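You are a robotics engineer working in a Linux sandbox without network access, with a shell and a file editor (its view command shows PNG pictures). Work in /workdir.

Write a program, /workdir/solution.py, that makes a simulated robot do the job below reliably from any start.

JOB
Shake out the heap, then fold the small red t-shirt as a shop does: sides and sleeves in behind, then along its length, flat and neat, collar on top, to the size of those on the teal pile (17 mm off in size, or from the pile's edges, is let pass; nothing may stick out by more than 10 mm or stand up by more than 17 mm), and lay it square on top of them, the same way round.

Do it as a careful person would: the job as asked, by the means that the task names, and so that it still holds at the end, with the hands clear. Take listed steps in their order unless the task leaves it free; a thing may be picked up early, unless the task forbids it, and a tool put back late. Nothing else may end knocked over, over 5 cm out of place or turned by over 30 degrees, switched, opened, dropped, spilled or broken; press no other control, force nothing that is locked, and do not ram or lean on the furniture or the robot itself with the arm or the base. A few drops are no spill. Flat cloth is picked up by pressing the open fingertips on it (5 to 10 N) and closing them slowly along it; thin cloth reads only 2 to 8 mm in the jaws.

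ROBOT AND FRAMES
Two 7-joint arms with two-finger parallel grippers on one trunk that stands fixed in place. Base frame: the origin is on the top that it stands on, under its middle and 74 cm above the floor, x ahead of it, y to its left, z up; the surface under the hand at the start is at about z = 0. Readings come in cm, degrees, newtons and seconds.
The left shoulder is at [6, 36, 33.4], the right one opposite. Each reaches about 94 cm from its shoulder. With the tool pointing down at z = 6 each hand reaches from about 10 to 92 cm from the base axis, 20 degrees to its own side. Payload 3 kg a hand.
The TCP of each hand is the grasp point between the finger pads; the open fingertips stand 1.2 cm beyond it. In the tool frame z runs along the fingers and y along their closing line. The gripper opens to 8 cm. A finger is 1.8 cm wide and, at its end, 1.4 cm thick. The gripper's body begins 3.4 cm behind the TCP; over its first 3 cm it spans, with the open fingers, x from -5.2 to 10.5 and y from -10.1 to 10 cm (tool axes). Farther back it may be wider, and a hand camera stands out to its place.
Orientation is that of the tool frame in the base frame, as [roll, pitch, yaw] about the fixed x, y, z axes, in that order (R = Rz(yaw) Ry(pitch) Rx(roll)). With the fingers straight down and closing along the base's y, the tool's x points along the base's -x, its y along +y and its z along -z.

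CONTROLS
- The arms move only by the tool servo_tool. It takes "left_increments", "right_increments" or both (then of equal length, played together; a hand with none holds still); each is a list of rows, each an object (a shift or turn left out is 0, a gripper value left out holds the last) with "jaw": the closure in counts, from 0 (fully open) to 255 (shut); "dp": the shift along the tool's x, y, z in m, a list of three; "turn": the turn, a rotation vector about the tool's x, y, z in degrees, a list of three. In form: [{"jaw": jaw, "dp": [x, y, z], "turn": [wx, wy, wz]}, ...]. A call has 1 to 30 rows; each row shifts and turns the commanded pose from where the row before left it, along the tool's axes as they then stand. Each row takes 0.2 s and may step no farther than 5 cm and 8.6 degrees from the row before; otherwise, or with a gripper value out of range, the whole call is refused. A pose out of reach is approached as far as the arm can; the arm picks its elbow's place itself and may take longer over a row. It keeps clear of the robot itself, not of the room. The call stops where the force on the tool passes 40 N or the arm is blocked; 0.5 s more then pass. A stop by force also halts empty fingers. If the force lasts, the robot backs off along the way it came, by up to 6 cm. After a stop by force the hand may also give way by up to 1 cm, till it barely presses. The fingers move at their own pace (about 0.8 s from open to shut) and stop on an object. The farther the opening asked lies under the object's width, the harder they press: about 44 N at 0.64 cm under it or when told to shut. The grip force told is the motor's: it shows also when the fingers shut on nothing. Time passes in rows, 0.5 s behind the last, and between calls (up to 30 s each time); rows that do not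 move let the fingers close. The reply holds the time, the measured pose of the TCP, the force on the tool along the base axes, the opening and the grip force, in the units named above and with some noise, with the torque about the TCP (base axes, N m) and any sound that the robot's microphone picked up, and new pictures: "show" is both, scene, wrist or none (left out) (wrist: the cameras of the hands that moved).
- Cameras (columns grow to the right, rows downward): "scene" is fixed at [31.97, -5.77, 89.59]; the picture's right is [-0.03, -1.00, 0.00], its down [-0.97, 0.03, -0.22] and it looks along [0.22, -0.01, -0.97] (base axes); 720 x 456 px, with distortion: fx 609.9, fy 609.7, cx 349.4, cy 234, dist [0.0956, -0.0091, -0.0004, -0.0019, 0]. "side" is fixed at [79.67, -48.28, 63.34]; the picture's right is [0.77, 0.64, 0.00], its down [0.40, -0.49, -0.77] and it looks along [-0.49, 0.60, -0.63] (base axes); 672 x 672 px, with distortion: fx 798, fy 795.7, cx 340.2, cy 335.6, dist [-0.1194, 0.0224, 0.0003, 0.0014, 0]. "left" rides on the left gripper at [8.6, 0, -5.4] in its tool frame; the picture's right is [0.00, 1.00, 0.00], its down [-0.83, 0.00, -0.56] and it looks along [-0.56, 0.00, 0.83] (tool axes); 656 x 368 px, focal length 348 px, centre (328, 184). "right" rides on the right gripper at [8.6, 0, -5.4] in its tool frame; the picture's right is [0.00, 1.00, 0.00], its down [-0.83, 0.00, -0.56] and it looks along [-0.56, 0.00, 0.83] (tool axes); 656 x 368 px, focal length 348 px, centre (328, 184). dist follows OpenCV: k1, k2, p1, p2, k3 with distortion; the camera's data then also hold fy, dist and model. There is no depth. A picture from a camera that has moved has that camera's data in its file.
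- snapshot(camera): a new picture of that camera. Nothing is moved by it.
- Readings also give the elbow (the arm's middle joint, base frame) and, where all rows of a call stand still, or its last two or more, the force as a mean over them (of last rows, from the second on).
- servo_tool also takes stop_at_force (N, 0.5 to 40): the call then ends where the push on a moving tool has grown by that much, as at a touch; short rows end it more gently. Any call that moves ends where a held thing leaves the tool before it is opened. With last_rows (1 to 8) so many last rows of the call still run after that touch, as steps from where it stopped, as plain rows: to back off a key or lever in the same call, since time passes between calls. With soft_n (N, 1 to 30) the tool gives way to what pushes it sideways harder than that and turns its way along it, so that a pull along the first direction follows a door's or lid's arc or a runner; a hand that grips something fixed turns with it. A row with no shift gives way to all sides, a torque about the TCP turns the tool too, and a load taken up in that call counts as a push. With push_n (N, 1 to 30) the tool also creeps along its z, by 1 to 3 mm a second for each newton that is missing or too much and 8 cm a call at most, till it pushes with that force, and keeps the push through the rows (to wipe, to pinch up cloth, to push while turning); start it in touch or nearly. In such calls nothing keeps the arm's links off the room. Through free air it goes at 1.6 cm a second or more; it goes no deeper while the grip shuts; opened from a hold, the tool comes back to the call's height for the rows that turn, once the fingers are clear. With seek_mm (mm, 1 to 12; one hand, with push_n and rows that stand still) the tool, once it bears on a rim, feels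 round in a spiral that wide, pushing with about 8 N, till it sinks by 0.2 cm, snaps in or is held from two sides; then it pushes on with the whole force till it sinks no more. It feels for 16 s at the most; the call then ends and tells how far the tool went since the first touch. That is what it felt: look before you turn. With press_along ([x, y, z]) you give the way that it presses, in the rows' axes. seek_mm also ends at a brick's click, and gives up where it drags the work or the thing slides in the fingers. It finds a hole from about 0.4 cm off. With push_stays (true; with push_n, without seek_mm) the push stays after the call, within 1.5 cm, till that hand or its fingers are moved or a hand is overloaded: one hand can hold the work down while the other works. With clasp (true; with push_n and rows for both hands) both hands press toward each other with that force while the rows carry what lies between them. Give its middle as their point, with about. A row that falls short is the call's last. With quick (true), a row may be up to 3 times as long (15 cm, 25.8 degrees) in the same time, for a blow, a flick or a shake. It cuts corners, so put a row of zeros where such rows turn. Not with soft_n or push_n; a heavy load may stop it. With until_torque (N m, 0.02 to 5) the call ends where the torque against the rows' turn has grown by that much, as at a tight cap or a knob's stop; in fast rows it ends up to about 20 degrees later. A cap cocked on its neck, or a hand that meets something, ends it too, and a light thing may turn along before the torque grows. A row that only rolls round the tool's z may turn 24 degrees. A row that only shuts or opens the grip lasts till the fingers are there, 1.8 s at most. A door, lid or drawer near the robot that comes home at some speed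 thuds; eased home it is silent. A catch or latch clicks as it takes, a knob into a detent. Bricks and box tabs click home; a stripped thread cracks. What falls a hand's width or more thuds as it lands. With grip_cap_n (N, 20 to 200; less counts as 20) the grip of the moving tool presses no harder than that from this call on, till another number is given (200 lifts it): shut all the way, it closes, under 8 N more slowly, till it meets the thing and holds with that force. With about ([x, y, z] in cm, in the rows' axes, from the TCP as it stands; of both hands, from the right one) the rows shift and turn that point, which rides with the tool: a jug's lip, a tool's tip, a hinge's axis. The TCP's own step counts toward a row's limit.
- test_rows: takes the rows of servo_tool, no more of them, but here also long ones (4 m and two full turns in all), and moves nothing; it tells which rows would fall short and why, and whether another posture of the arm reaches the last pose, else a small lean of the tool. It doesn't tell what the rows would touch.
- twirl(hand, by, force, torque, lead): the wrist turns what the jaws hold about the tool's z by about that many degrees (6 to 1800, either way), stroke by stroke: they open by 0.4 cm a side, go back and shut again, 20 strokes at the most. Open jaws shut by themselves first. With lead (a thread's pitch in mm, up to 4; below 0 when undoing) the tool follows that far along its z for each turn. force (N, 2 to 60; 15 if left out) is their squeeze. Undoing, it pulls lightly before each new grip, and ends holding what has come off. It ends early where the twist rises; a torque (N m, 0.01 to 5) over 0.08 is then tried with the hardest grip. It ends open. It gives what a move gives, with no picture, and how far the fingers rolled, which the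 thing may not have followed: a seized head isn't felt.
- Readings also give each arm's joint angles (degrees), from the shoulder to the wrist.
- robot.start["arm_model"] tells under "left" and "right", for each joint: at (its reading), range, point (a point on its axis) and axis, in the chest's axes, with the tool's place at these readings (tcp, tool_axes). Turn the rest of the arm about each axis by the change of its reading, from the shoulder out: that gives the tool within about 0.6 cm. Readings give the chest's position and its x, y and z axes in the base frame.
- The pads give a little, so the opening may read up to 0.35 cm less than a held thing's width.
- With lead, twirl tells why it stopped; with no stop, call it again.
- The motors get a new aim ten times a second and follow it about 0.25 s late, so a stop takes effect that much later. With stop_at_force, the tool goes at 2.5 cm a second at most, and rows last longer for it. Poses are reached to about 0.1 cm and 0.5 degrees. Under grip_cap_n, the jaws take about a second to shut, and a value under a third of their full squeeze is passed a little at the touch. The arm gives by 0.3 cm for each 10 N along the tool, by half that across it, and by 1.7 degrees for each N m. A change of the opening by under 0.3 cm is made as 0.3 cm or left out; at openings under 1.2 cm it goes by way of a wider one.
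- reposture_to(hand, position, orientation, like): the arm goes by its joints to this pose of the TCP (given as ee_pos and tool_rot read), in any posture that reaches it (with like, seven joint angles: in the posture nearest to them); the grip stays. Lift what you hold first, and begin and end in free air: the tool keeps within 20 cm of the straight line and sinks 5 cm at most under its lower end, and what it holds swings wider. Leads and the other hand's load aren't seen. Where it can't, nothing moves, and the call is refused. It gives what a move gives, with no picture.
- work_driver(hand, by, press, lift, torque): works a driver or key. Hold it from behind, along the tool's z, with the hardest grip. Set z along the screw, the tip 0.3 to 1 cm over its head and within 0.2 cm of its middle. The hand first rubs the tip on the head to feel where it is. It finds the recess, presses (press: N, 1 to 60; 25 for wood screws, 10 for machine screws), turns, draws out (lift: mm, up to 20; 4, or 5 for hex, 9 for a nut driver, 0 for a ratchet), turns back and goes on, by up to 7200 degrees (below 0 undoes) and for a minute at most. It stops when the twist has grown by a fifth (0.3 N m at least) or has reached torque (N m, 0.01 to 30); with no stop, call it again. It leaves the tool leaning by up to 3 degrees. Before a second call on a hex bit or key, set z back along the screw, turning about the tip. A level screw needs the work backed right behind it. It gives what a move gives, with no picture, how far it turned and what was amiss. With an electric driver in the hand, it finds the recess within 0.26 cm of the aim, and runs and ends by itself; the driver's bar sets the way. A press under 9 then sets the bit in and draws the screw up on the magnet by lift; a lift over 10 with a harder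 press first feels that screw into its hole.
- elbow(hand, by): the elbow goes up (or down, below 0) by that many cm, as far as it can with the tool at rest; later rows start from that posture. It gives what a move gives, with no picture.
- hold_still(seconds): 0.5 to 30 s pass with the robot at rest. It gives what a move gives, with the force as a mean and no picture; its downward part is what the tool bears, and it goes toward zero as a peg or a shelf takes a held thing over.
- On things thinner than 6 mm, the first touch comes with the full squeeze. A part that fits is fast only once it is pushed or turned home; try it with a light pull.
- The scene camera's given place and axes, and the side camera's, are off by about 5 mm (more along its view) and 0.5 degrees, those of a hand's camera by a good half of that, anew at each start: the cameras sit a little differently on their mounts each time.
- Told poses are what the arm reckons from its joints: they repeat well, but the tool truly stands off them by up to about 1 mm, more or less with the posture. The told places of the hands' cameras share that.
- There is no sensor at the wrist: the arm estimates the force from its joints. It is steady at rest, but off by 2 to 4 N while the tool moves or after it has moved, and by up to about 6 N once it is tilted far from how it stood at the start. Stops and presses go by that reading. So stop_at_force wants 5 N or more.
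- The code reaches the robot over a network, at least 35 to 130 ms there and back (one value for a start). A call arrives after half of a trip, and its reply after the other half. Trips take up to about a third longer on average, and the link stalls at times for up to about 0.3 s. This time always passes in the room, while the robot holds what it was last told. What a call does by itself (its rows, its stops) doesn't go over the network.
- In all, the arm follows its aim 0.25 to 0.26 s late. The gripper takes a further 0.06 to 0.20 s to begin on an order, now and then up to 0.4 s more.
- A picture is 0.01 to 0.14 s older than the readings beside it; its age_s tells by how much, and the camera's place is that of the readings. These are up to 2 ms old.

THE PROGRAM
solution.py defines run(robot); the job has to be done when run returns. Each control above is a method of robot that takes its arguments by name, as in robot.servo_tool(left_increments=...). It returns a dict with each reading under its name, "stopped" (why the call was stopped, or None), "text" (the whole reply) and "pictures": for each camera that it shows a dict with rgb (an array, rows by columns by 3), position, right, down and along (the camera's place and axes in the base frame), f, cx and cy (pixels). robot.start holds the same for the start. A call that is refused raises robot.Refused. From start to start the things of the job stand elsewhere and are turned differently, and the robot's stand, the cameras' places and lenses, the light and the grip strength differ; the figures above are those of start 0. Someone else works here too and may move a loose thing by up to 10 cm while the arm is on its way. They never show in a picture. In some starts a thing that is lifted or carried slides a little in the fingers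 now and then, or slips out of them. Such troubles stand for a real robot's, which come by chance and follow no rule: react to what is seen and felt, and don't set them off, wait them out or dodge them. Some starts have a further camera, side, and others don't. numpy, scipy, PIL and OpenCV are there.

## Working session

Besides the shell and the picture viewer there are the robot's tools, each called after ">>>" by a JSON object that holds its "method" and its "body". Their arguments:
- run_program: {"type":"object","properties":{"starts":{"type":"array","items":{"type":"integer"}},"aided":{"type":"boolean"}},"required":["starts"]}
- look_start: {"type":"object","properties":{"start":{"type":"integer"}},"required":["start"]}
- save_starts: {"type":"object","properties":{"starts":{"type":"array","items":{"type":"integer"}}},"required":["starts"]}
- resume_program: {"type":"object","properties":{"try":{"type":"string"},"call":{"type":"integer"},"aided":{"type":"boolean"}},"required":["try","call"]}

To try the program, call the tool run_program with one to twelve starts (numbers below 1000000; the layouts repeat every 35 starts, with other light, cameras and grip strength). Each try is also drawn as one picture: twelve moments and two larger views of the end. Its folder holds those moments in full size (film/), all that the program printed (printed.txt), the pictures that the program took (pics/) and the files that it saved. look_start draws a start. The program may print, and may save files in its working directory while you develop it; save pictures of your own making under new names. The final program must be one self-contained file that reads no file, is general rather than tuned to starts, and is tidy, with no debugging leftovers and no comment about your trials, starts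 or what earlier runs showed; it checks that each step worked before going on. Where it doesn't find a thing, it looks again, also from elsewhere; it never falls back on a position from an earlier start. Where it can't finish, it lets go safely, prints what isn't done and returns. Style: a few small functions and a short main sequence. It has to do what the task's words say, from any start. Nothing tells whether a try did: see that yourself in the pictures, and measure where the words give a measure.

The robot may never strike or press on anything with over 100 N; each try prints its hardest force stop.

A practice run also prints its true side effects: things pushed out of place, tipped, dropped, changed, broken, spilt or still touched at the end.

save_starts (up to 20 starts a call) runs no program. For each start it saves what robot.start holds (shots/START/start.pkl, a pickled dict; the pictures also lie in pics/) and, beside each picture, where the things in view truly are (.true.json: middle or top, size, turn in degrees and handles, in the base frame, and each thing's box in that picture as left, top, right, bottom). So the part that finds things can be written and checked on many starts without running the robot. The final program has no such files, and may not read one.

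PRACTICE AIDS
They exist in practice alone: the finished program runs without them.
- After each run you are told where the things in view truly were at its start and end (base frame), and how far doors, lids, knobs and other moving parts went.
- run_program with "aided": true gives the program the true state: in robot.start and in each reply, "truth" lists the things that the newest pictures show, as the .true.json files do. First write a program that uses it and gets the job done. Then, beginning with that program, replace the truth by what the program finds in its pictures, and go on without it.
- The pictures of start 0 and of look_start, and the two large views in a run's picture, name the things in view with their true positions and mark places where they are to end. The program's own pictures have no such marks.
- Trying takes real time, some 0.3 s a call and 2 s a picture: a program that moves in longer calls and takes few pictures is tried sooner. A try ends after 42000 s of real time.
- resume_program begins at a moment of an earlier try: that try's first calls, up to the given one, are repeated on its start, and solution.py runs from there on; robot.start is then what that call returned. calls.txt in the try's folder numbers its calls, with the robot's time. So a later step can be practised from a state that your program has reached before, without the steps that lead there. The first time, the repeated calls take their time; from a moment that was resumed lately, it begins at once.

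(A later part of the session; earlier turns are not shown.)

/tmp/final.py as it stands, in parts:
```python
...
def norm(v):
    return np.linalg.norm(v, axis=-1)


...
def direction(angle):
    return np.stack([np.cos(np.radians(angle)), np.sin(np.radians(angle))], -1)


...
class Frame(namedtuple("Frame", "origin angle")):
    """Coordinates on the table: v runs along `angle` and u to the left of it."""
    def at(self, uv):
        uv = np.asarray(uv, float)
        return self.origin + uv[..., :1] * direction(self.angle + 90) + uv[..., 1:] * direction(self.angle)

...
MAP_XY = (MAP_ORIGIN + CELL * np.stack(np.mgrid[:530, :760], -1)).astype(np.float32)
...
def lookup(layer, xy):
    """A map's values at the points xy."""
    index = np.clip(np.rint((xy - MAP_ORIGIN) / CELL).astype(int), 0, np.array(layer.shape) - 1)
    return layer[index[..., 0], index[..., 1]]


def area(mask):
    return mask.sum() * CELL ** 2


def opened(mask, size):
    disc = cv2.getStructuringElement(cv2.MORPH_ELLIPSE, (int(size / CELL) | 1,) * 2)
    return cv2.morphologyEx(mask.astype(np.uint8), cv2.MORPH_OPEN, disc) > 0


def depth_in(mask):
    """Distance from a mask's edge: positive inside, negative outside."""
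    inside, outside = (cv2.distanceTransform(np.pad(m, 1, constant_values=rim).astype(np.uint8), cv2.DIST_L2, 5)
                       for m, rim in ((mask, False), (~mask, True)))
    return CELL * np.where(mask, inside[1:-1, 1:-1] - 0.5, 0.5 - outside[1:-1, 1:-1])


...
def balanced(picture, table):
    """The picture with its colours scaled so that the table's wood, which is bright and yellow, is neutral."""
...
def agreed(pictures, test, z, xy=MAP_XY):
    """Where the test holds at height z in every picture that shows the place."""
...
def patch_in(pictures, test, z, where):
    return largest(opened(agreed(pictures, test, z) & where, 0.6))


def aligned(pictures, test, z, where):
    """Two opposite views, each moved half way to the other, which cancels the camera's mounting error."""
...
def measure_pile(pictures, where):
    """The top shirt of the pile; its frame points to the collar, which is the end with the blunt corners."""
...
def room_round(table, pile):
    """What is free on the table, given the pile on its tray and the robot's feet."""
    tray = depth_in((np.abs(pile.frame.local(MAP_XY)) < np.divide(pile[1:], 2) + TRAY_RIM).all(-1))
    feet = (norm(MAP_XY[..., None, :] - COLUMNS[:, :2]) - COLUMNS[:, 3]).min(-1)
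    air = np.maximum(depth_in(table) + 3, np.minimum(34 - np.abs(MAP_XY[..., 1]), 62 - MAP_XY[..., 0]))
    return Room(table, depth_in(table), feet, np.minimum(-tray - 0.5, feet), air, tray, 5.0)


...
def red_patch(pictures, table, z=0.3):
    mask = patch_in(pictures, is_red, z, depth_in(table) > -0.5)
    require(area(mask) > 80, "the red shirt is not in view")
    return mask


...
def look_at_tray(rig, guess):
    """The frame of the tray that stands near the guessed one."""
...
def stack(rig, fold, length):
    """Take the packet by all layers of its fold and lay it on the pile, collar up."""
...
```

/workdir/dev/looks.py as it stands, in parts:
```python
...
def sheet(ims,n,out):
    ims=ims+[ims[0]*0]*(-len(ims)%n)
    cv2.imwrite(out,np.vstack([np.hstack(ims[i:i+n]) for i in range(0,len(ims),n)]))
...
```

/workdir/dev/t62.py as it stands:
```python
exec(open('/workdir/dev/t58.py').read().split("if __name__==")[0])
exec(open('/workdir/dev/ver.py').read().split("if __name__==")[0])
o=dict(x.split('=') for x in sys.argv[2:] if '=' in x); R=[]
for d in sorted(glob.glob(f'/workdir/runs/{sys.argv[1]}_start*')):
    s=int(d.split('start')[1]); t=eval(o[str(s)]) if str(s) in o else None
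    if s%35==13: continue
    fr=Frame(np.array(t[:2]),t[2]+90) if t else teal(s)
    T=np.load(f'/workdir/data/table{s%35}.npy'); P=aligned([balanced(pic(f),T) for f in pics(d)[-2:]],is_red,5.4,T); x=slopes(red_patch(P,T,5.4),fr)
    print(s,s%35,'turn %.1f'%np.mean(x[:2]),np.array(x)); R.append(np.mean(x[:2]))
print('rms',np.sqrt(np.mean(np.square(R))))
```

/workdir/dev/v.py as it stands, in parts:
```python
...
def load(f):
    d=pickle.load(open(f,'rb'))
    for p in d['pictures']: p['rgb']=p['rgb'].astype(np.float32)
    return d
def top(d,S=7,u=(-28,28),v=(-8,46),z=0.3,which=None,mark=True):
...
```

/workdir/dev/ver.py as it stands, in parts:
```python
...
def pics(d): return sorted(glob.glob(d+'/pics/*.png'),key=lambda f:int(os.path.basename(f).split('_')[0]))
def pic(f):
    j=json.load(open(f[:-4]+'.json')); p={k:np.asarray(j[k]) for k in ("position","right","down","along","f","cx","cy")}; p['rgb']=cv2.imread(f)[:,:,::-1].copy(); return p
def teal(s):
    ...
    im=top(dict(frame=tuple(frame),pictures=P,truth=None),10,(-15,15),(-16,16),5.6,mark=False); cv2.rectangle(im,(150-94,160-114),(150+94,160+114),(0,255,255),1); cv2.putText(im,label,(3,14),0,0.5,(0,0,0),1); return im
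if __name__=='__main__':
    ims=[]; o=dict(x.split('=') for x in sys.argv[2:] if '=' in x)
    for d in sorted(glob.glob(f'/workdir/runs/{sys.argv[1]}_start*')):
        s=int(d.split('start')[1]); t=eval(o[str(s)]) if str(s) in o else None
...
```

>>> {"method": "run_program", "body": {"starts": [327,339,340,341,342,343,344,345,346,347,348,349]}}

```text
start 327: the program ran to its end; ended at 1196 s after 874 calls; force stops 3, the hardest at 51 N; side effects: none; picture: runs/051_start327/film.png
truly, at the start (base frame, cm): small red t-shirt middle [56.6, 4.5, 3.1], its own corners (two of the hem, then the upper outer ends) [[59.8, 5.3, 0.8], [57.3, 6.3, 0.1], [51.6, 13.7, 0.1], [58.2, -5.7, 0.2]], the middle of its top edge [52.0, 3.3, 0.2], 21% lying open; folded teal t-shirt middle [50.5, 39.4, 3.6], turned 108.0 degrees; folded teal t-shirt middle [49.5, 38.1, 1.5], turned 105.0 degrees; t-shirt tray middle [50.1, 38.8, 0.5], turned 106.0 degrees
truly, at the end (base frame, cm): small red t-shirt middle [51.7, 39.3, 5.8], its own corners (two of the hem, then the upper outer ends) [[43.6, 33.1, 4.8], [43.4, 41.3, 5.0], [47.7, 43.9, 6.6], [47.4, 40.5, 6.1]], the middle of its top edge [40.8, 34.9, 4.8], 28% lying open; folded teal t-shirt middle [50.8, 39.4, 3.6], turned 107.0 degrees; folded teal t-shirt middle [49.9, 38.1, 1.5], turned 105.0 degrees; t-shirt tray middle [50.5, 38.8, 0.5], turned 106.0 degrees
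Setback: a move was cut short: stopped in row 20 (right hand): the force on the tool passed its limit at 51 N (the readings are from after the stop); the commanded pose is now the measured one
The red shirt lies folded on the pile.

start 339: the program ran to its end; ended at 400 s after 203 calls; force stops 0; side effects: none; picture: runs/051_start339/film.png
truly, at the start (base frame, cm): small red t-shirt middle [59.2, -15.9, 3.1], its own corners (two of the hem, then the upper outer ends) [[62.5, -16.0, 0.8], [60.4, -14.4, 0.1], [56.8, -5.7, 0.1], [58.1, -26.2, 0.2]], the middle of its top edge [54.4, -15.9, 0.2], 22% lying open; folded teal t-shirt middle [60.7, 20.6, 3.6], turned 97.0 degrees; folded teal t-shirt middle [59.6, 19.8, 1.5], turned 95.0 degrees; t-shirt tray middle [60.3, 20.1, 0.5], turned 96.0 degrees
truly, at the end (base frame, cm): small red t-shirt middle [61.8, 20.6, 5.8], its own corners (two of the hem, then the upper outer ends) [[50.8, 17.4, 5.2], [52.3, 23.2, 5.3], [59.9, 16.8, 6.1], [57.2, 21.0, 6.5]], the middle of its top edge [50.6, 19.6, 5.0], 26% lying open; folded teal t-shirt middle [60.7, 20.6, 3.6], turned 97.0 degrees; folded teal t-shirt middle [59.7, 19.8, 1.5], turned 95.0 degrees; t-shirt tray middle [60.3, 20.1, 0.5], turned 96.0 degrees
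The red shirt lies folded on the pile.

start 340: the program ran to its end; ended at 419 s after 209 calls; force stops 3, the hardest at 56 N; side effects: none; picture: runs/051_start340/film.png
truly, at the start (base frame, cm): small red t-shirt middle [50.2, -15.0, 3.1], its own corners (two of the hem, then the upper outer ends) [[53.5, -14.7, 0.8], [51.2, -13.4, 0.1], [46.5, -5.3, 0.1], [50.5, -25.4, 0.2]], the middle of its top edge [45.5, -15.7, 0.2], 22% lying open; folded teal t-shirt middle [55.8, 34.7, 3.6], turned 86.0 degrees
truly, at the end (base frame, cm): small red t-shirt middle [56.6, 34.9, 5.8], its own corners (two of the hem, then the upper outer ends) [[46.6, 33.0, 5.4], [47.6, 40.4, 5.2], [52.5, 30.8, 6.2], [55.8, 38.4, 6.1]], the middle of its top edge [45.1, 38.1, 4.8], 27% lying open; folded teal t-shirt middle [55.8, 34.7, 3.6], turned 86.0 degrees; folded teal t-shirt middle [54.5, 34.0, 1.5], turned 83.0 degrees; t-shirt tray middle [55.2, 34.3, 0.5], turned 84.0 degrees
The red shirt lies folded on the pile.

start 341: the program ran to its end; ended at 426 s after 203 calls; force stops 0; side effects: none; picture: runs/051_start341/film.png
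truly, at the start (base frame, cm): small red t-shirt middle [55.9, -14.2, 3.1], its own corners (two of the hem, then the upper outer ends) [[59.2, -14.2, 0.8], [57.1, -12.7, 0.1], [53.4, -4.1, 0.1], [54.9, -24.5, 0.2]], the middle of its top edge [51.1, -14.2, 0.2], 21% lying open; folded teal t-shirt middle [57.7, 22.0, 3.6], turned 105.0 degrees; folded teal t-shirt middle [56.9, 21.4, 1.5], turned 103.0 degrees; t-shirt tray middle [57.3, 21.4, 0.5], turned 104.0 degrees
truly, at the end (base frame, cm): small red t-shirt middle [59.0, 23.1, 5.9], its own corners (two of the hem, then the upper outer ends) [[49.4, 16.7, 4.8], [49.6, 24.4, 5.8], [56.6, 19.2, 6.2], [55.4, 24.4, 5.9]], the middle of its top edge [47.6, 20.1, 4.8], 27% lying open; folded teal t-shirt middle [57.7, 22.0, 3.6], turned 105.0 degrees; folded teal t-shirt middle [56.9, 21.4, 1.5], turned 103.0 degrees; t-shirt tray middle [57.3, 21.4, 0.5], turned 104.0 degrees
The red shirt lies folded on the pile.

start 342: the program ran to its end; ended at 662 s after 321 calls; force stops 0; side effects: none; picture: runs/051_start342/film.png
truly, at the start (base frame, cm): small red t-shirt middle [47.9, 19.3, 3.1], its own corners (two of the hem, then the upper outer ends) [[51.2, 20.0, 0.8], [48.8, 21.0, 0.1], [43.3, 28.7, 0.1], [49.2, 9.0, 0.2]], the middle of its top edge [43.3, 18.2, 0.2], 21% lying open; folded teal t-shirt middle [39.8, 50.1, 3.6], turned 108.0 degrees; folded teal t-shirt middle [38.8, 49.1, 1.5], turned 105.0 degrees; t-shirt tray middle [39.5, 49.5, 0.5], turned 106.0 degrees
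truly, at the end (base frame, cm): small red t-shirt middle [40.7, 51.2, 5.7], its own corners (two of the hem, then the upper outer ends) [[32.3, 46.2, 5.7], [29.9, 51.2, 5.3], [39.6, 45.9, 6.4], [35.8, 51.8, 5.3]], the middle of its top edge [28.3, 49.3, 4.8], 28% lying open; folded teal t-shirt middle [40.5, 48.4, 3.6], turned 106.0 degrees; folded teal t-shirt middle [39.4, 48.2, 1.5], turned 104.0 degrees; t-shirt tray middle [39.7, 48.4, 0.5], turned 106.0 degrees
Setback: the cloth slipped out of the fingers
The red shirt lies folded on the pile.

start 343: the program ran to its end; ended at 376 s after 193 calls; force stops 0; side effects: none; picture: runs/051_start343/film.png
truly, at the start (base frame, cm): small red t-shirt middle [59.1, -11.7, 3.1], its own corners (two of the hem, then the upper outer ends) [[61.4, -9.2, 0.8], [58.8, -9.8, 0.1], [49.9, -6.7, 0.1], [66.1, -19.3, 0.2]], the middle of its top edge [56.0, -15.2, 0.2], 21% lying open; folded teal t-shirt middle [49.7, 34.3, 3.6], turned 93.0 degrees; folded teal t-shirt middle [48.7, 34.5, 1.5], turned 90.0 degrees; t-shirt tray middle [49.2, 33.8, 0.5], turned 91.0 degrees
truly, at the end (base frame, cm): small red t-shirt middle [51.4, 34.1, 5.8], its own corners (two of the hem, then the upper outer ends) [[41.5, 30.2, 5.3], [42.9, 37.4, 5.7], [51.3, 32.4, 5.6], [50.0, 37.6, 6.3]], the middle of its top edge [39.1, 33.9, 4.8], 28% lying open; folded teal t-shirt middle [49.7, 34.3, 3.6], turned 93.0 degrees; folded teal t-shirt middle [48.7, 34.5, 1.5], turned 90.0 degrees; t-shirt tray middle [49.2, 33.8, 0.5], turned 91.0 degrees
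The red shirt lies folded on the pile.

start 344: the program ran to its end; ended at 627 s after 320 calls; force stops 1, the hardest at 46 N; side effects: none; picture: runs/051_start344/film.png
truly, at the start (base frame, cm): small red t-shirt middle [52.5, 1.4, 3.1], its own corners (two of the hem, then the upper outer ends) [[55.8, 2.3, 0.8], [53.2, 3.2, 0.1], [47.3, 10.4, 0.1], [54.6, -8.8, 0.2]], the middle of its top edge [48.0, -0.1, 0.2], 22% lying open; folded teal t-shirt middle [45.9, 43.0, 3.6], turned 108.0 degrees; folded teal t-shirt middle [45.0, 41.7, 1.5], turned 106.0 degrees; t-shirt tray middle [45.5, 42.4, 0.5], turned 107.0 degrees
truly, at the end (base frame, cm): small red t-shirt middle [48.0, 43.5, 5.8], its own corners (two of the hem, then the upper outer ends) [[39.7, 36.4, 5.0], [35.6, 42.5, 5.0], [42.8, 44.1, 6.1], [46.1, 42.4, 5.7]], the middle of its top edge [37.8, 40.1, 5.3], 25% lying open; folded teal t-shirt middle [46.3, 42.9, 3.6], turned 108.0 degrees; folded teal t-shirt middle [45.4, 41.5, 1.5], turned 106.0 degrees; t-shirt tray middle [46.0, 42.3, 0.5], turned 107.0 degrees
The red shirt lies folded on the pile.

start 345: the program ran to its end; ended at 517 s after 257 calls; force stops 0; side effects: none; picture: runs/051_start345/film.png
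truly, at the start (base frame, cm): small red t-shirt middle [51.5, -25.8, 3.1], its own corners (two of the hem, then the upper outer ends) [[54.9, -25.4, 0.8], [52.6, -24.2, 0.1], [47.8, -16.1, 0.1], [52.0, -36.2, 0.2]], the middle of its top edge [46.9, -26.5, 0.2], 21% lying open; folded teal t-shirt middle [57.3, 13.9, 3.6], turned 95.0 degrees; folded teal t-shirt middle [56.1, 12.9, 1.5], turned 93.0 degrees; t-shirt tray middle [56.8, 13.4, 0.5], turned 94.0 degrees
truly, at the end (base frame, cm): small red t-shirt middle [58.2, 14.8, 6.0], its own corners (two of the hem, then the upper outer ends) [[49.3, 9.6, 5.6], [48.9, 16.7, 4.9], [55.6, 10.2, 6.0], [57.6, 19.2, 6.5]], the middle of its top edge [46.8, 14.7, 4.8], 26% lying open; folded teal t-shirt middle [57.6, 14.0, 3.6], turned 95.0 degrees; folded teal t-shirt middle [56.4, 13.0, 1.5], turned 93.0 degrees; t-shirt tray middle [57.1, 13.5, 0.5], turned 94.0 degrees
The red shirt lies folded on the pile.

start 346: the program ran to its end; ended at 1233 s after 646 calls; force stops 2, the hardest at 59 N; side effects: none; picture: runs/051_start346/film.png
truly, at the start (base frame, cm): small red t-shirt middle [53.8, -4.4, 3.1], its own corners (two of the hem, then the upper outer ends) [[57.1, -3.8, 0.8], [54.7, -2.7, 0.1], [49.4, 5.0, 0.1], [54.9, -14.7, 0.2]], the middle of its top edge [49.2, -5.4, 0.2], 22% lying open; folded teal t-shirt middle [50.7, 43.3, 3.6], turned 75.0 degrees; folded teal t-shirt middle [49.7, 43.4, 1.5], turned 72.0 degrees; t-shirt tray middle [50.1, 43.0, 0.5], turned 73.0 degrees
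truly, at the end (base frame, cm): small red t-shirt middle [51.9, 42.4, 5.9], its own corners (two of the hem, then the upper outer ends) [[40.0, 41.9, 4.8], [42.5, 50.6, 5.1], [48.3, 38.2, 6.7], [46.2, 40.5, 6.4]], the middle of its top edge [41.8, 46.1, 4.9], 25% lying open; folded teal t-shirt middle [50.7, 43.3, 3.6], turned 75.0 degrees; folded teal t-shirt middle [49.7, 43.4, 1.5], turned 72.0 degrees; t-shirt tray middle [50.1, 43.0, 0.5], turned 73.0 degrees
Setback: the shirt is not square on the pile
The red shirt lies folded on the pile.

start 347: the program ran to its end; ended at 378 s after 215 calls; force stops 1, the hardest at 50 N; side effects: none; picture: runs/051_start347/film.png
truly, at the start (base frame, cm): small red t-shirt middle [46.8, -8.4, 3.1], its own corners (two of the hem, then the upper outer ends) [[49.9, -7.3, 0.8], [47.4, -6.6, 0.1], [40.8, 0.1, 0.1], [49.6, -18.4, 0.2]], the middle of its top edge [42.4, -10.2, 0.2], 21% lying open; folded teal t-shirt middle [50.4, 35.0, 3.6], turned 105.0 degrees; folded teal t-shirt middle [49.4, 33.8, 1.5], turned 102.0 degrees; t-shirt tray middle [50.0, 34.4, 0.5], turned 104.0 degrees
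truly, at the end (base frame, cm): small red t-shirt middle [51.6, 35.0, 5.9], its own corners (two of the hem, then the upper outer ends) [[42.3, 29.0, 4.9], [41.9, 36.6, 6.0], [49.4, 30.3, 6.4], [47.9, 38.3, 5.6]], the middle of its top edge [40.3, 31.9, 4.8], 27% lying open; folded teal t-shirt middle [50.4, 35.0, 3.6], turned 105.0 degrees; folded teal t-shirt middle [49.4, 33.8, 1.5], turned 102.0 degrees; t-shirt tray middle [50.0, 34.4, 0.5], turned 104.0 degrees
The red shirt lies folded on the pile.

start 348: the program ran to its end; ended at 727 s after 469 calls; force stops 0; side effects: none; picture: runs/051_start348/film.png
truly, at the start (base frame, cm): small red t-shirt middle [51.5, -10.1, 3.1], its own corners (two of the hem, then the upper outer ends) [[54.6, -8.7, 0.8], [52.0, -8.2, 0.1], [45.1, -1.8, 0.1], [54.9, -19.9, 0.2]], the middle of its top edge [47.3, -12.1, 0.2], 22% lying open; folded teal t-shirt middle [56.9, 18.8, 3.6], turned 71.0 degrees; folded teal t-shirt middle [56.0, 19.3, 1.5], turned 69.0 degrees; t-shirt tray middle [56.2, 18.6, 0.5], turned 70.0 degrees
truly, at the end (base frame, cm): small red t-shirt middle [57.8, 18.7, 5.8], its own corners (two of the hem, then the upper outer ends) [[47.3, 17.7, 5.3], [50.9, 27.7, 5.0], [52.4, 19.6, 6.8], [54.1, 20.5, 6.7]], the middle of its top edge [47.0, 21.3, 4.8], 28% lying open; folded teal t-shirt middle [56.9, 18.8, 3.6], turned 71.0 degrees; folded teal t-shirt middle [56.0, 19.3, 1.5], turned 69.0 degrees; t-shirt tray middle [56.2, 18.6, 0.5], turned 70.0 degrees
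Setback: the cloth slipped out of the fingers
The red shirt lies folded on the pile.

start 349: the program ran to its end; ended at 1152 s after 633 calls; force stops 3, the hardest at 50 N; side effects: none; picture: runs/051_start349/film.png
truly, at the start (base frame, cm): small red t-shirt middle [50.6, 2.8, 3.1], its own corners (two of the hem, then the upper outer ends) [[53.9, 3.4, 0.8], [51.5, 4.5, 0.1], [46.2, 12.2, 0.1], [51.6, -7.5, 0.2]], the middle of its top edge [46.0, 1.8, 0.2], 22% lying open; folded teal t-shirt middle [43.0, 48.4, 3.6], turned 74.0 degrees; folded teal t-shirt middle [42.1, 47.8, 1.5], turned 71.0 degrees; t-shirt tray middle [42.4, 48.1, 0.5], turned 73.0 degrees
truly, at the end (base frame, cm): small red t-shirt middle [43.9, 47.4, 5.8], its own corners (two of the hem, then the upper outer ends) [[33.8, 47.2, 5.3], [36.5, 54.7, 5.7], [42.5, 52.6, 6.5], [41.6, 50.8, 5.3]], the middle of its top edge [32.4, 50.1, 4.8], 28% lying open; folded teal t-shirt middle [43.0, 48.4, 3.6], turned 74.0 degrees; folded teal t-shirt middle [42.1, 47.8, 1.5], turned 71.0 degrees; t-shirt tray middle [42.4, 48.1, 0.5], turned 73.0 degrees
Setback: a part of the shirt sticks out
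The red shirt lies folded on the pile.
```

```bash
cd /workdir; ls data/table33.npy || cp data/table25.npy data/table33.npy; A="327=50.8,39.4,107 339=60.7,20.6,97 340=55.8,34.7,86 341=57.7,22.0,105 342=40.5,48.4,106 343=49.7,34.3,93 344=46.3,42.9,108 345=57.6,14.0,95 346=50.7,43.3,75 347=50.4,35.0,105 348=56.9,18.8,71 349=43.0,48.4,74"; python dev/t62.py 051 $A; python dev/ver.py 051 $A | sed 's/  */ /g'
```

```text
327 12 turn 3.8 [4.1 3.6 1.7 0.5 1.6]
339 24 turn -0.8 [ 0.6 -2.2 -2.7  0.1  0. ]
340 25 turn -5.0 [-4.1 -5.9 -1.6  0.1 -1.1]
341 26 turn -2.2 [-0.6 -3.8 -1.3 -0.7 -1.1]
342 27 turn 1.7 [ 3.7 -0.3  1.1 -3.  -2.6]
343 28 turn -4.3 [-2.6 -6.  -1.4  0.8 -0.1]
344 29 turn 3.4 [ 7.5 -0.7  4.7 -0.4  0.5]
345 30 turn 0.8 [ 4.9 -3.3  0.2 -0.6 -0.5]
346 31 turn -4.5 [-2.1 -6.8 -1.1  0.6 -0.2]
347 32 turn -0.0 [ 1.4 -1.4 -0.5  0.3  0.3]
348 33 turn 1.3 [ 5.5 -2.9 -0.4 -0.3  0.2]
349 34 turn -2.0 [ 0.7 -4.6  4.1  1.   0.6]
rms 2.9497081915000165
327 size [0.3 0.3] edges [ 0.8 -0.2 1.1 0.1] out [0.2 0.2 0.4 0.7] up 0.8 turn 4
339 size [-0.3 -0.3] edges [ 0.2 -0.1 -0.1 -0.4] out [0.3 0.2 0.1 0.9] up 0.8 turn -2
340 size [ 0.5 -0.5] edges [-0.8 0.3 -0.3 -0.2] out [0.4 0.1 0.4 0.7] up 0.5 turn -5
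341 size [-0.3 -0.5] edges [-0.9 -0. -1.2 -0.5] out [0.6 0.1 0.1 0.7] up 0.7 turn -2
342 size [0. 0.4] edges [-2.6 0.2 -2.6 0.6] out [0.2 0.1 0.9 0.8] up 0.6 turn 2
343 size [1.2 0.7] edges [-0.5 -1.1 0.7 -0.4] out [0.3 0.3 0.4 0.9] up 0.6 turn -2
344 size [-0.5 -0.4] edges [ 0.7 -0.9 0.2 -1.3] out [0.1 0.2 1. 1. ] up 0.8 turn 4
345 size [ 0.1 -0.9] edges [-0.5 0.8 -0.4 -0.1] out [0.4 0.3 1. 0.9] up 0.9 turn -0
346 size [-0.5 -1. ] edges [ 0.2 -0.3 -0.4 -1.3] out [0.4 0.1 0.3 0.9] up 1.0 turn -3
347 size [-0.3 -0.7] edges [ 0.4 0.1 0.2 -0.7] out [0.2 0.1 0.2 0.7] up 0.4 turn 0
348 size [ 0.7 -0.6] edges [-0.5 -0. 0.1 -0.6] out [0.7 0.3 0.3 0.9] up 0.8 turn 2
349 size [0.3 0.1] edges [ 0.4 -0.1 0.7 -0. ] out [0.4 0.2 0.2 1. ] up 0.7 turn 2ls: cannot access 'data/table33.npy': No such file or directory
```

View /workdir/viz/a.jpg

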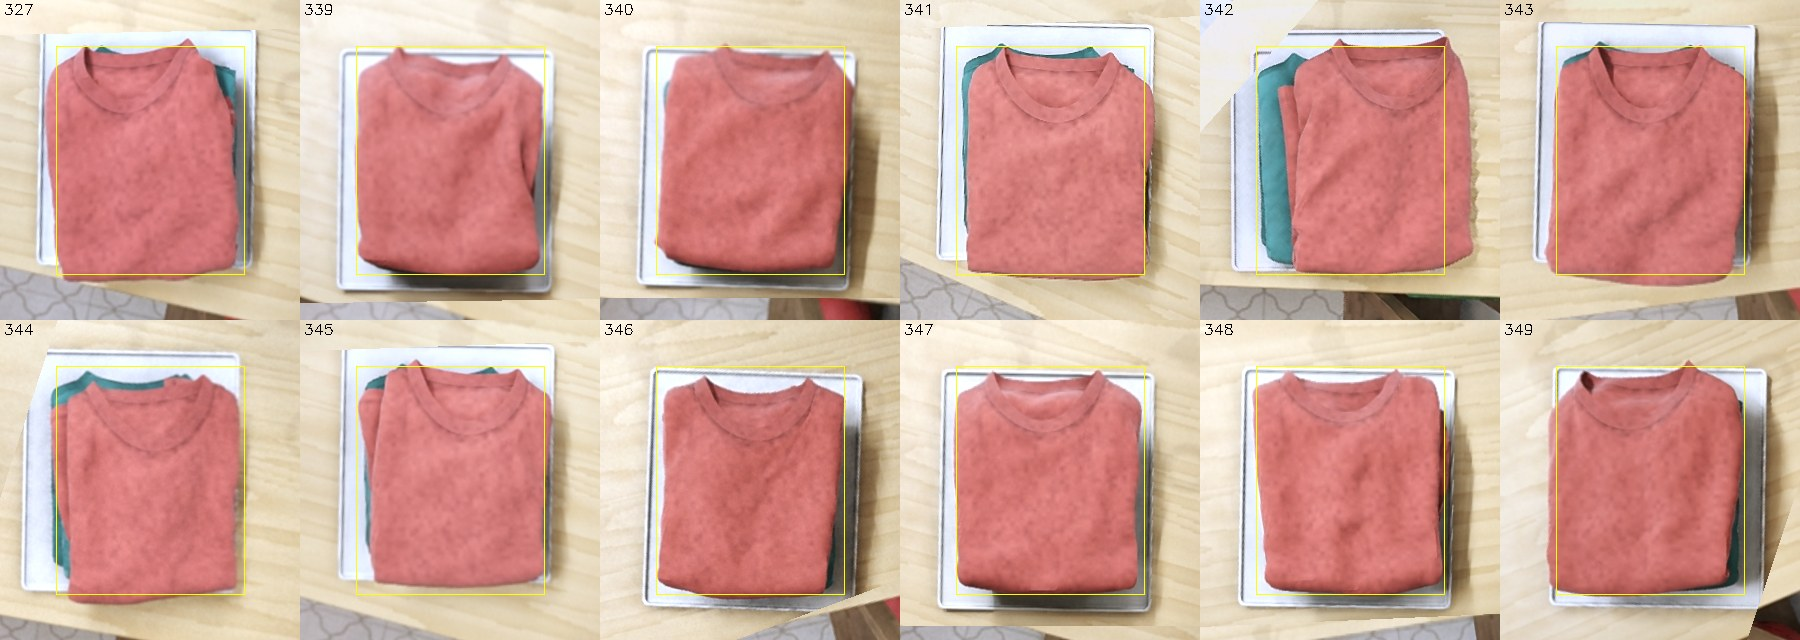

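View /workdir/runs/051_start342/film.png

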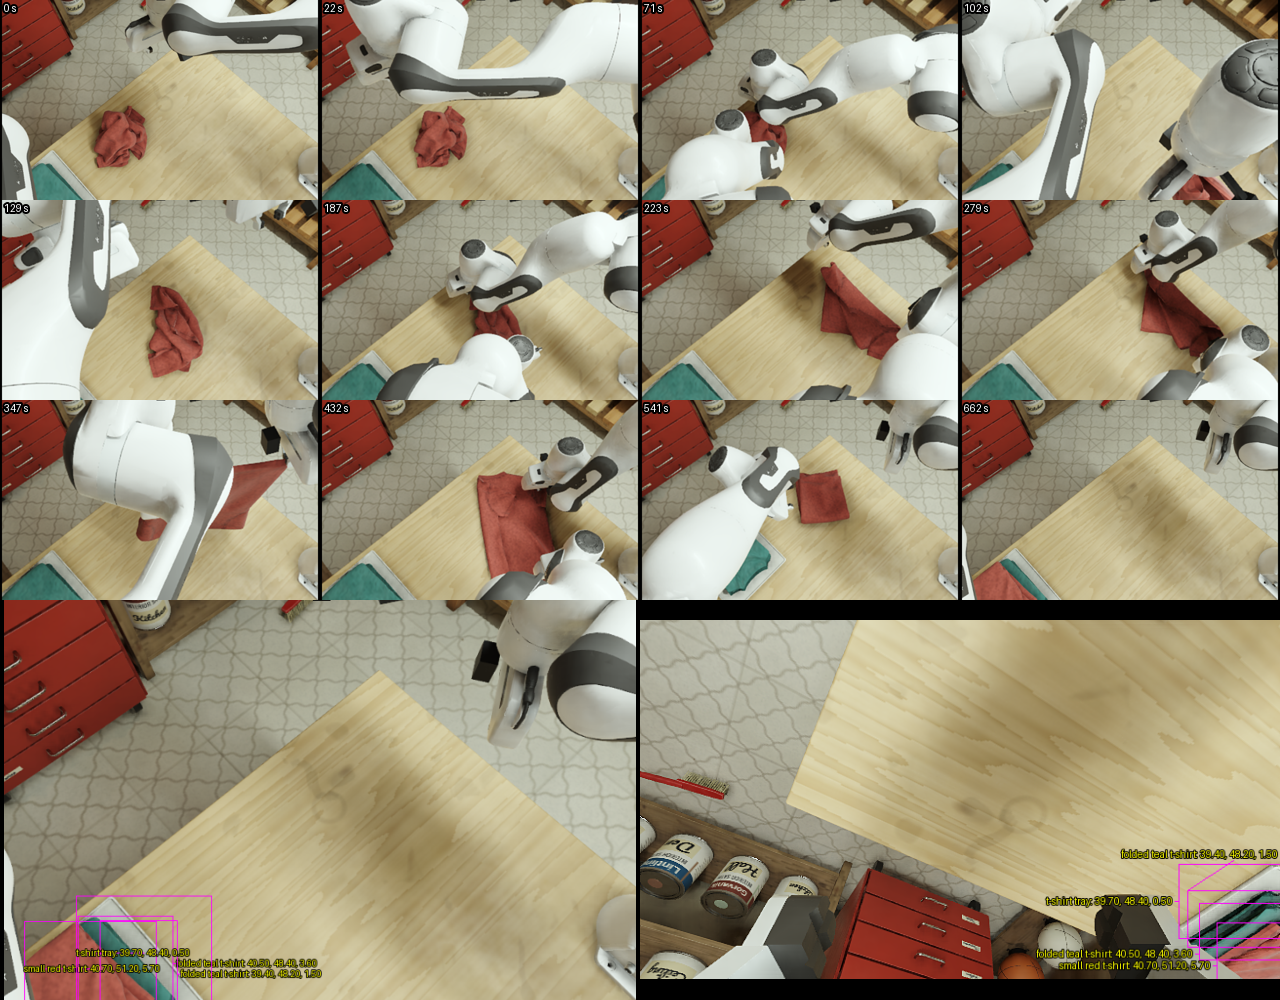

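```bash
cd /workdir && cat > dev/t63.py <<'E'
exec(open('/workdir/dev/ver.py').read().split("if __name__==")[0])
d=f'/workdir/runs/{sys.argv[1]}'; F=pics(d)[-int(sys.argv[2]):]; ims=[]
for f in F:
    p=pic(f); im=cv2.resize(cv2.imread(f),(492,276)); cv2.putText(im,os.path.basename(f)[:-4]+str(p['position'].round()),(3,14),0,0.5,(0,0,0),1); ims.append(im)
sheet(ims,4)
E
python dev/t63.py 051_start342 20; tail -125 runs/051_start342/calls.txt | grep -v test_rows | awk '{printf "%s:%s:%s ",$1,$2,substr($4,1,4)}'
```

```text
197:417.0:repo 198:417.1:snap 199:423.3:repo 200:427.4:repo 202:428.9:serv 203:430.9:serv 204:432.3:serv 205:434.9:serv 206:435.7:serv 208:439.0:serv 209:441.4:serv 211:442.9:serv 212:446.8:repo 213:448.4:repo 214:448.5:snap 215:454.1:repo 216:454.2:snap 217:457.5:repo 218:459.8:repo 220:461.9:serv 221:463.9:serv 222:465.3:serv 223:467.9:serv 224:468.6:serv 226:475.4:serv 228:477.0:serv 229:479.4:serv 231:481.5:serv 232:484.2:repo 233:486.8:repo 234:486.9:snap 235:492.6:repo 236:492.7:snap 237:495.4:repo 238:498.0:repo 239:498.1:snap 240:504.1:repo 241:504.2:snap 242:506.7:repo 243:506.8:snap 244:512.1:repo 245:512.2:snap 246:514.0:repo 248:515.3:serv 250:517.2:serv 251:519.4:serv 252:525.6:serv 254:527.1:serv 255:529.4:repo 256:529.5:snap 257:534.6:repo 258:534.7:snap 259:540.6:repo 260:542.0:repo 262:543.4:serv 264:545.2:serv 265:547.2:serv 266:548.6:serv 267:550.4:serv 268:552.2:serv 269:554.8:serv 270:555.6:serv 272:559.3:serv 274:565.4:serv 276:570.3:serv 277:572.7:serv 278:576.1:repo 279:579.1:repo 281:580.4:serv 283:582.3:serv 285:583.2:serv 286:589.8:serv 288:590.7:serv 289:597.2:serv 291:598.1:serv 292:604.7:serv 294:605.6:serv 295:612.2:serv 297:613.8:serv 298:615.8:repo 299:616.8:repo 300:616.9:snap 301:622.1:repo 302:622.2:snap 303:627.3:repo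 304:629.7:repo 306:631.1:serv 308:633.0:serv 309:635.2:serv 310:641.4:serv 312:642.9:serv 313:645.4:repo 314:648.5:repo 315:648.6:snap 316:654.6:repo 317:654.7:snap 318:656.6:repo 319:656.7:snap 320:661.8:repo 321:661.9:snap 
```

View /workdir/viz/a.jpg

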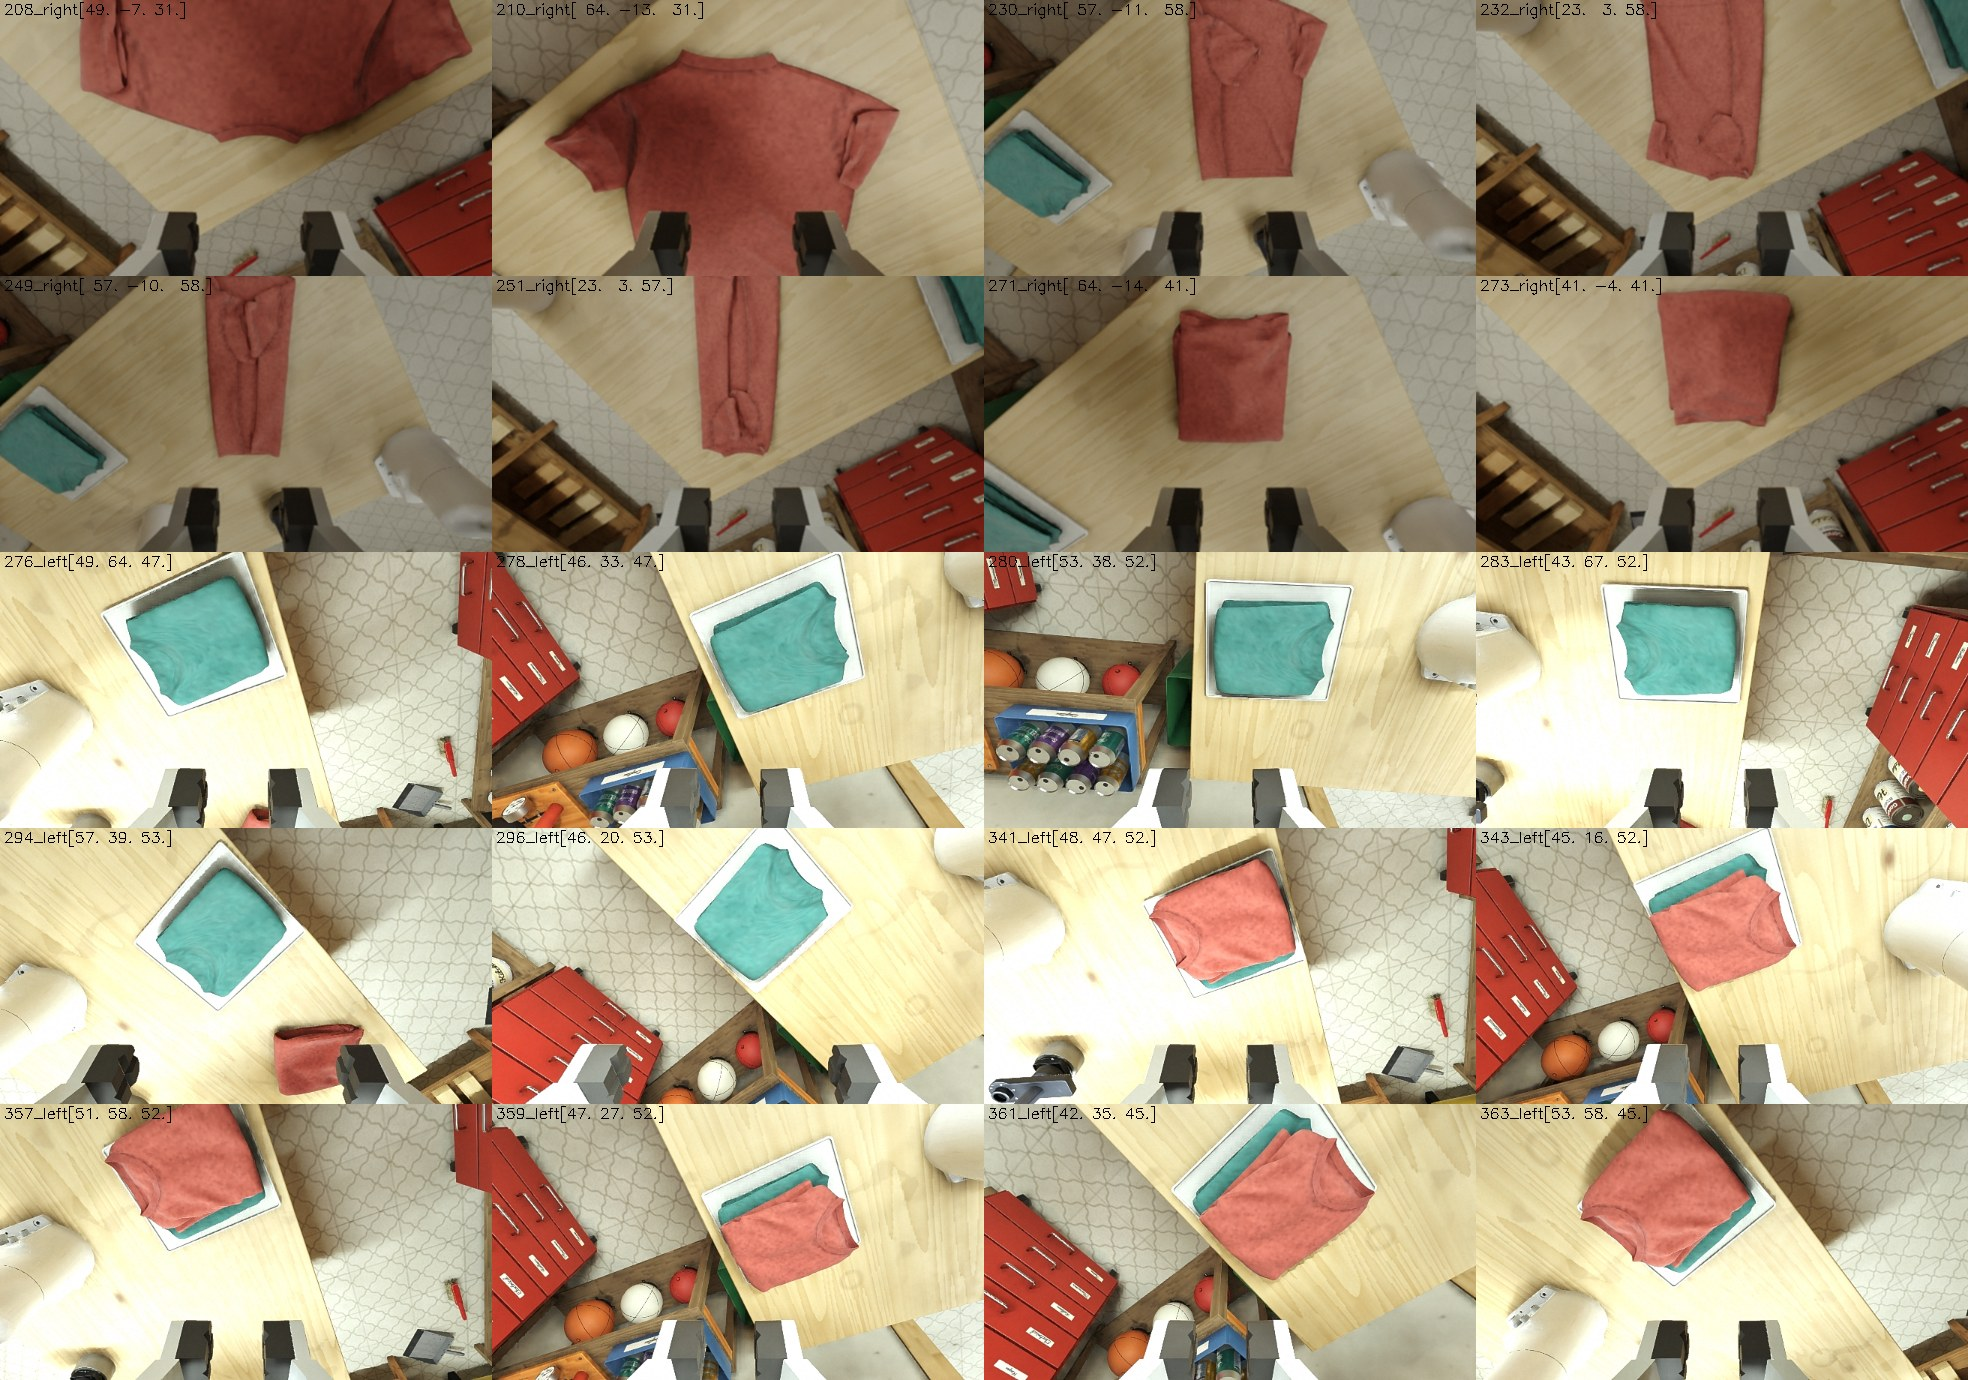

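```bash
cd /workdir && cat > dev/t64.py <<'E'
exec(open('/workdir/dev/ver.py').read().split("if __name__==")[0])
d='/workdir/runs/051_start342/pics/'; T=np.load('data/table27.npy')
P=lambda *n:[balanced(pic(d+'%d_left.png'%k),T) for k in n]
class R: pass
rig=R(); note=lambda *a,**k:None
pile=measure_pile(P(276,278),norm(MAP_XY-(40,50))<26); print('pile',pile); rig.room=room_round(T,pile); ims=[]
for n,g in (((280,283),pile.frame),((294,296),Frame(pile.frame.origin+15.7*direction(288),pile.frame.angle)),((341,343),None),((357,359),pile.frame)):
    V=P(*n); opposite_views=lambda *a:V; g=g or t; t=look_at_tray(rig,g)
    print(n,'tray',t, 'teal',measure_pile(V,norm(MAP_XY-g.origin)<26) if n[0]<300 else '')
    near = (norm(MAP_XY - g.origin) < 32) & rig.room.table & (rig.room.feet_depth > -1); A=aligned(V, is_tray, 0.8, near); mask=opened(agreed(A, is_tray, 0.8) & near, 0.6)
    for w in (0,1):
        im=top(dict(frame=tuple(t),pictures=A,truth=None),10,(-20,20),(-20,20),0.8,which=w); cv2.rectangle(im,(200-121,200-136),(200+121,200+136),(0,0,255),1)
        m=lookup(mask,t.at(np.stack(np.meshgrid(np.arange(20,-20,-.1),np.arange(20,-20,-.1)),-1))); cv2.drawContours(im,cv2.findContours(m.astype(np.uint8),1,1)[0],-1,(255,0,0),1); ims.append(im)
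sheet(ims,4)
V=aligned(P(361,363),is_red,5.4,T); mask=red_patch(V,T,5.4)
for z in (3.2,4.2): print(z,[round(area(patch_in(V,is_teal,z,T)&(depth_in(mask)<-k)),1) for k in (0,0.5,1,1.5,1.7,2,2.5)])
E
python dev/t64.py
```

```text
pile Box(frame=Frame(origin=array([40.2, 50.2]), angle=np.float64(199.0)), width=np.float64(18.415717812616254), length=np.float64(22.10246568142846))
(280, 283) tray Frame(origin=array([39.7, 48.3]), angle=np.float64(195.9762983187596)) teal Box(frame=Frame(origin=array([40.2, 50. ]), angle=np.float64(197.5)), width=np.float64(18.541034319189777), length=np.float64(22.024140856725385))
(294, 296) tray Frame(origin=array([46. , 29.8]), angle=np.float64(196.62913472927576)) teal Box(frame=Frame(origin=array([46.8, 29.9]), angle=np.float64(197.5)), width=np.float64(18.09968892192609), length=np.float64(22.098781313903107))
(341, 343) tray Frame(origin=array([45.9, 30. ]), angle=np.float64(197.24644555697014)) teal 
(357, 359) tray Frame(origin=array([39.5, 48.4]), angle=np.float64(196.3289248287048)) teal 
3.2 [np.float64(30.5), np.float64(30.5), np.float64(27.6), np.float64(18.7), np.float64(14.9), np.float64(9.5), np.float64(1.0)]
4.2 [np.float64(32.5), np.float64(32.2), np.float64(25.4), np.float64(15.0), np.float64(11.2), np.float64(5.9), np.float64(0.2)]
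```

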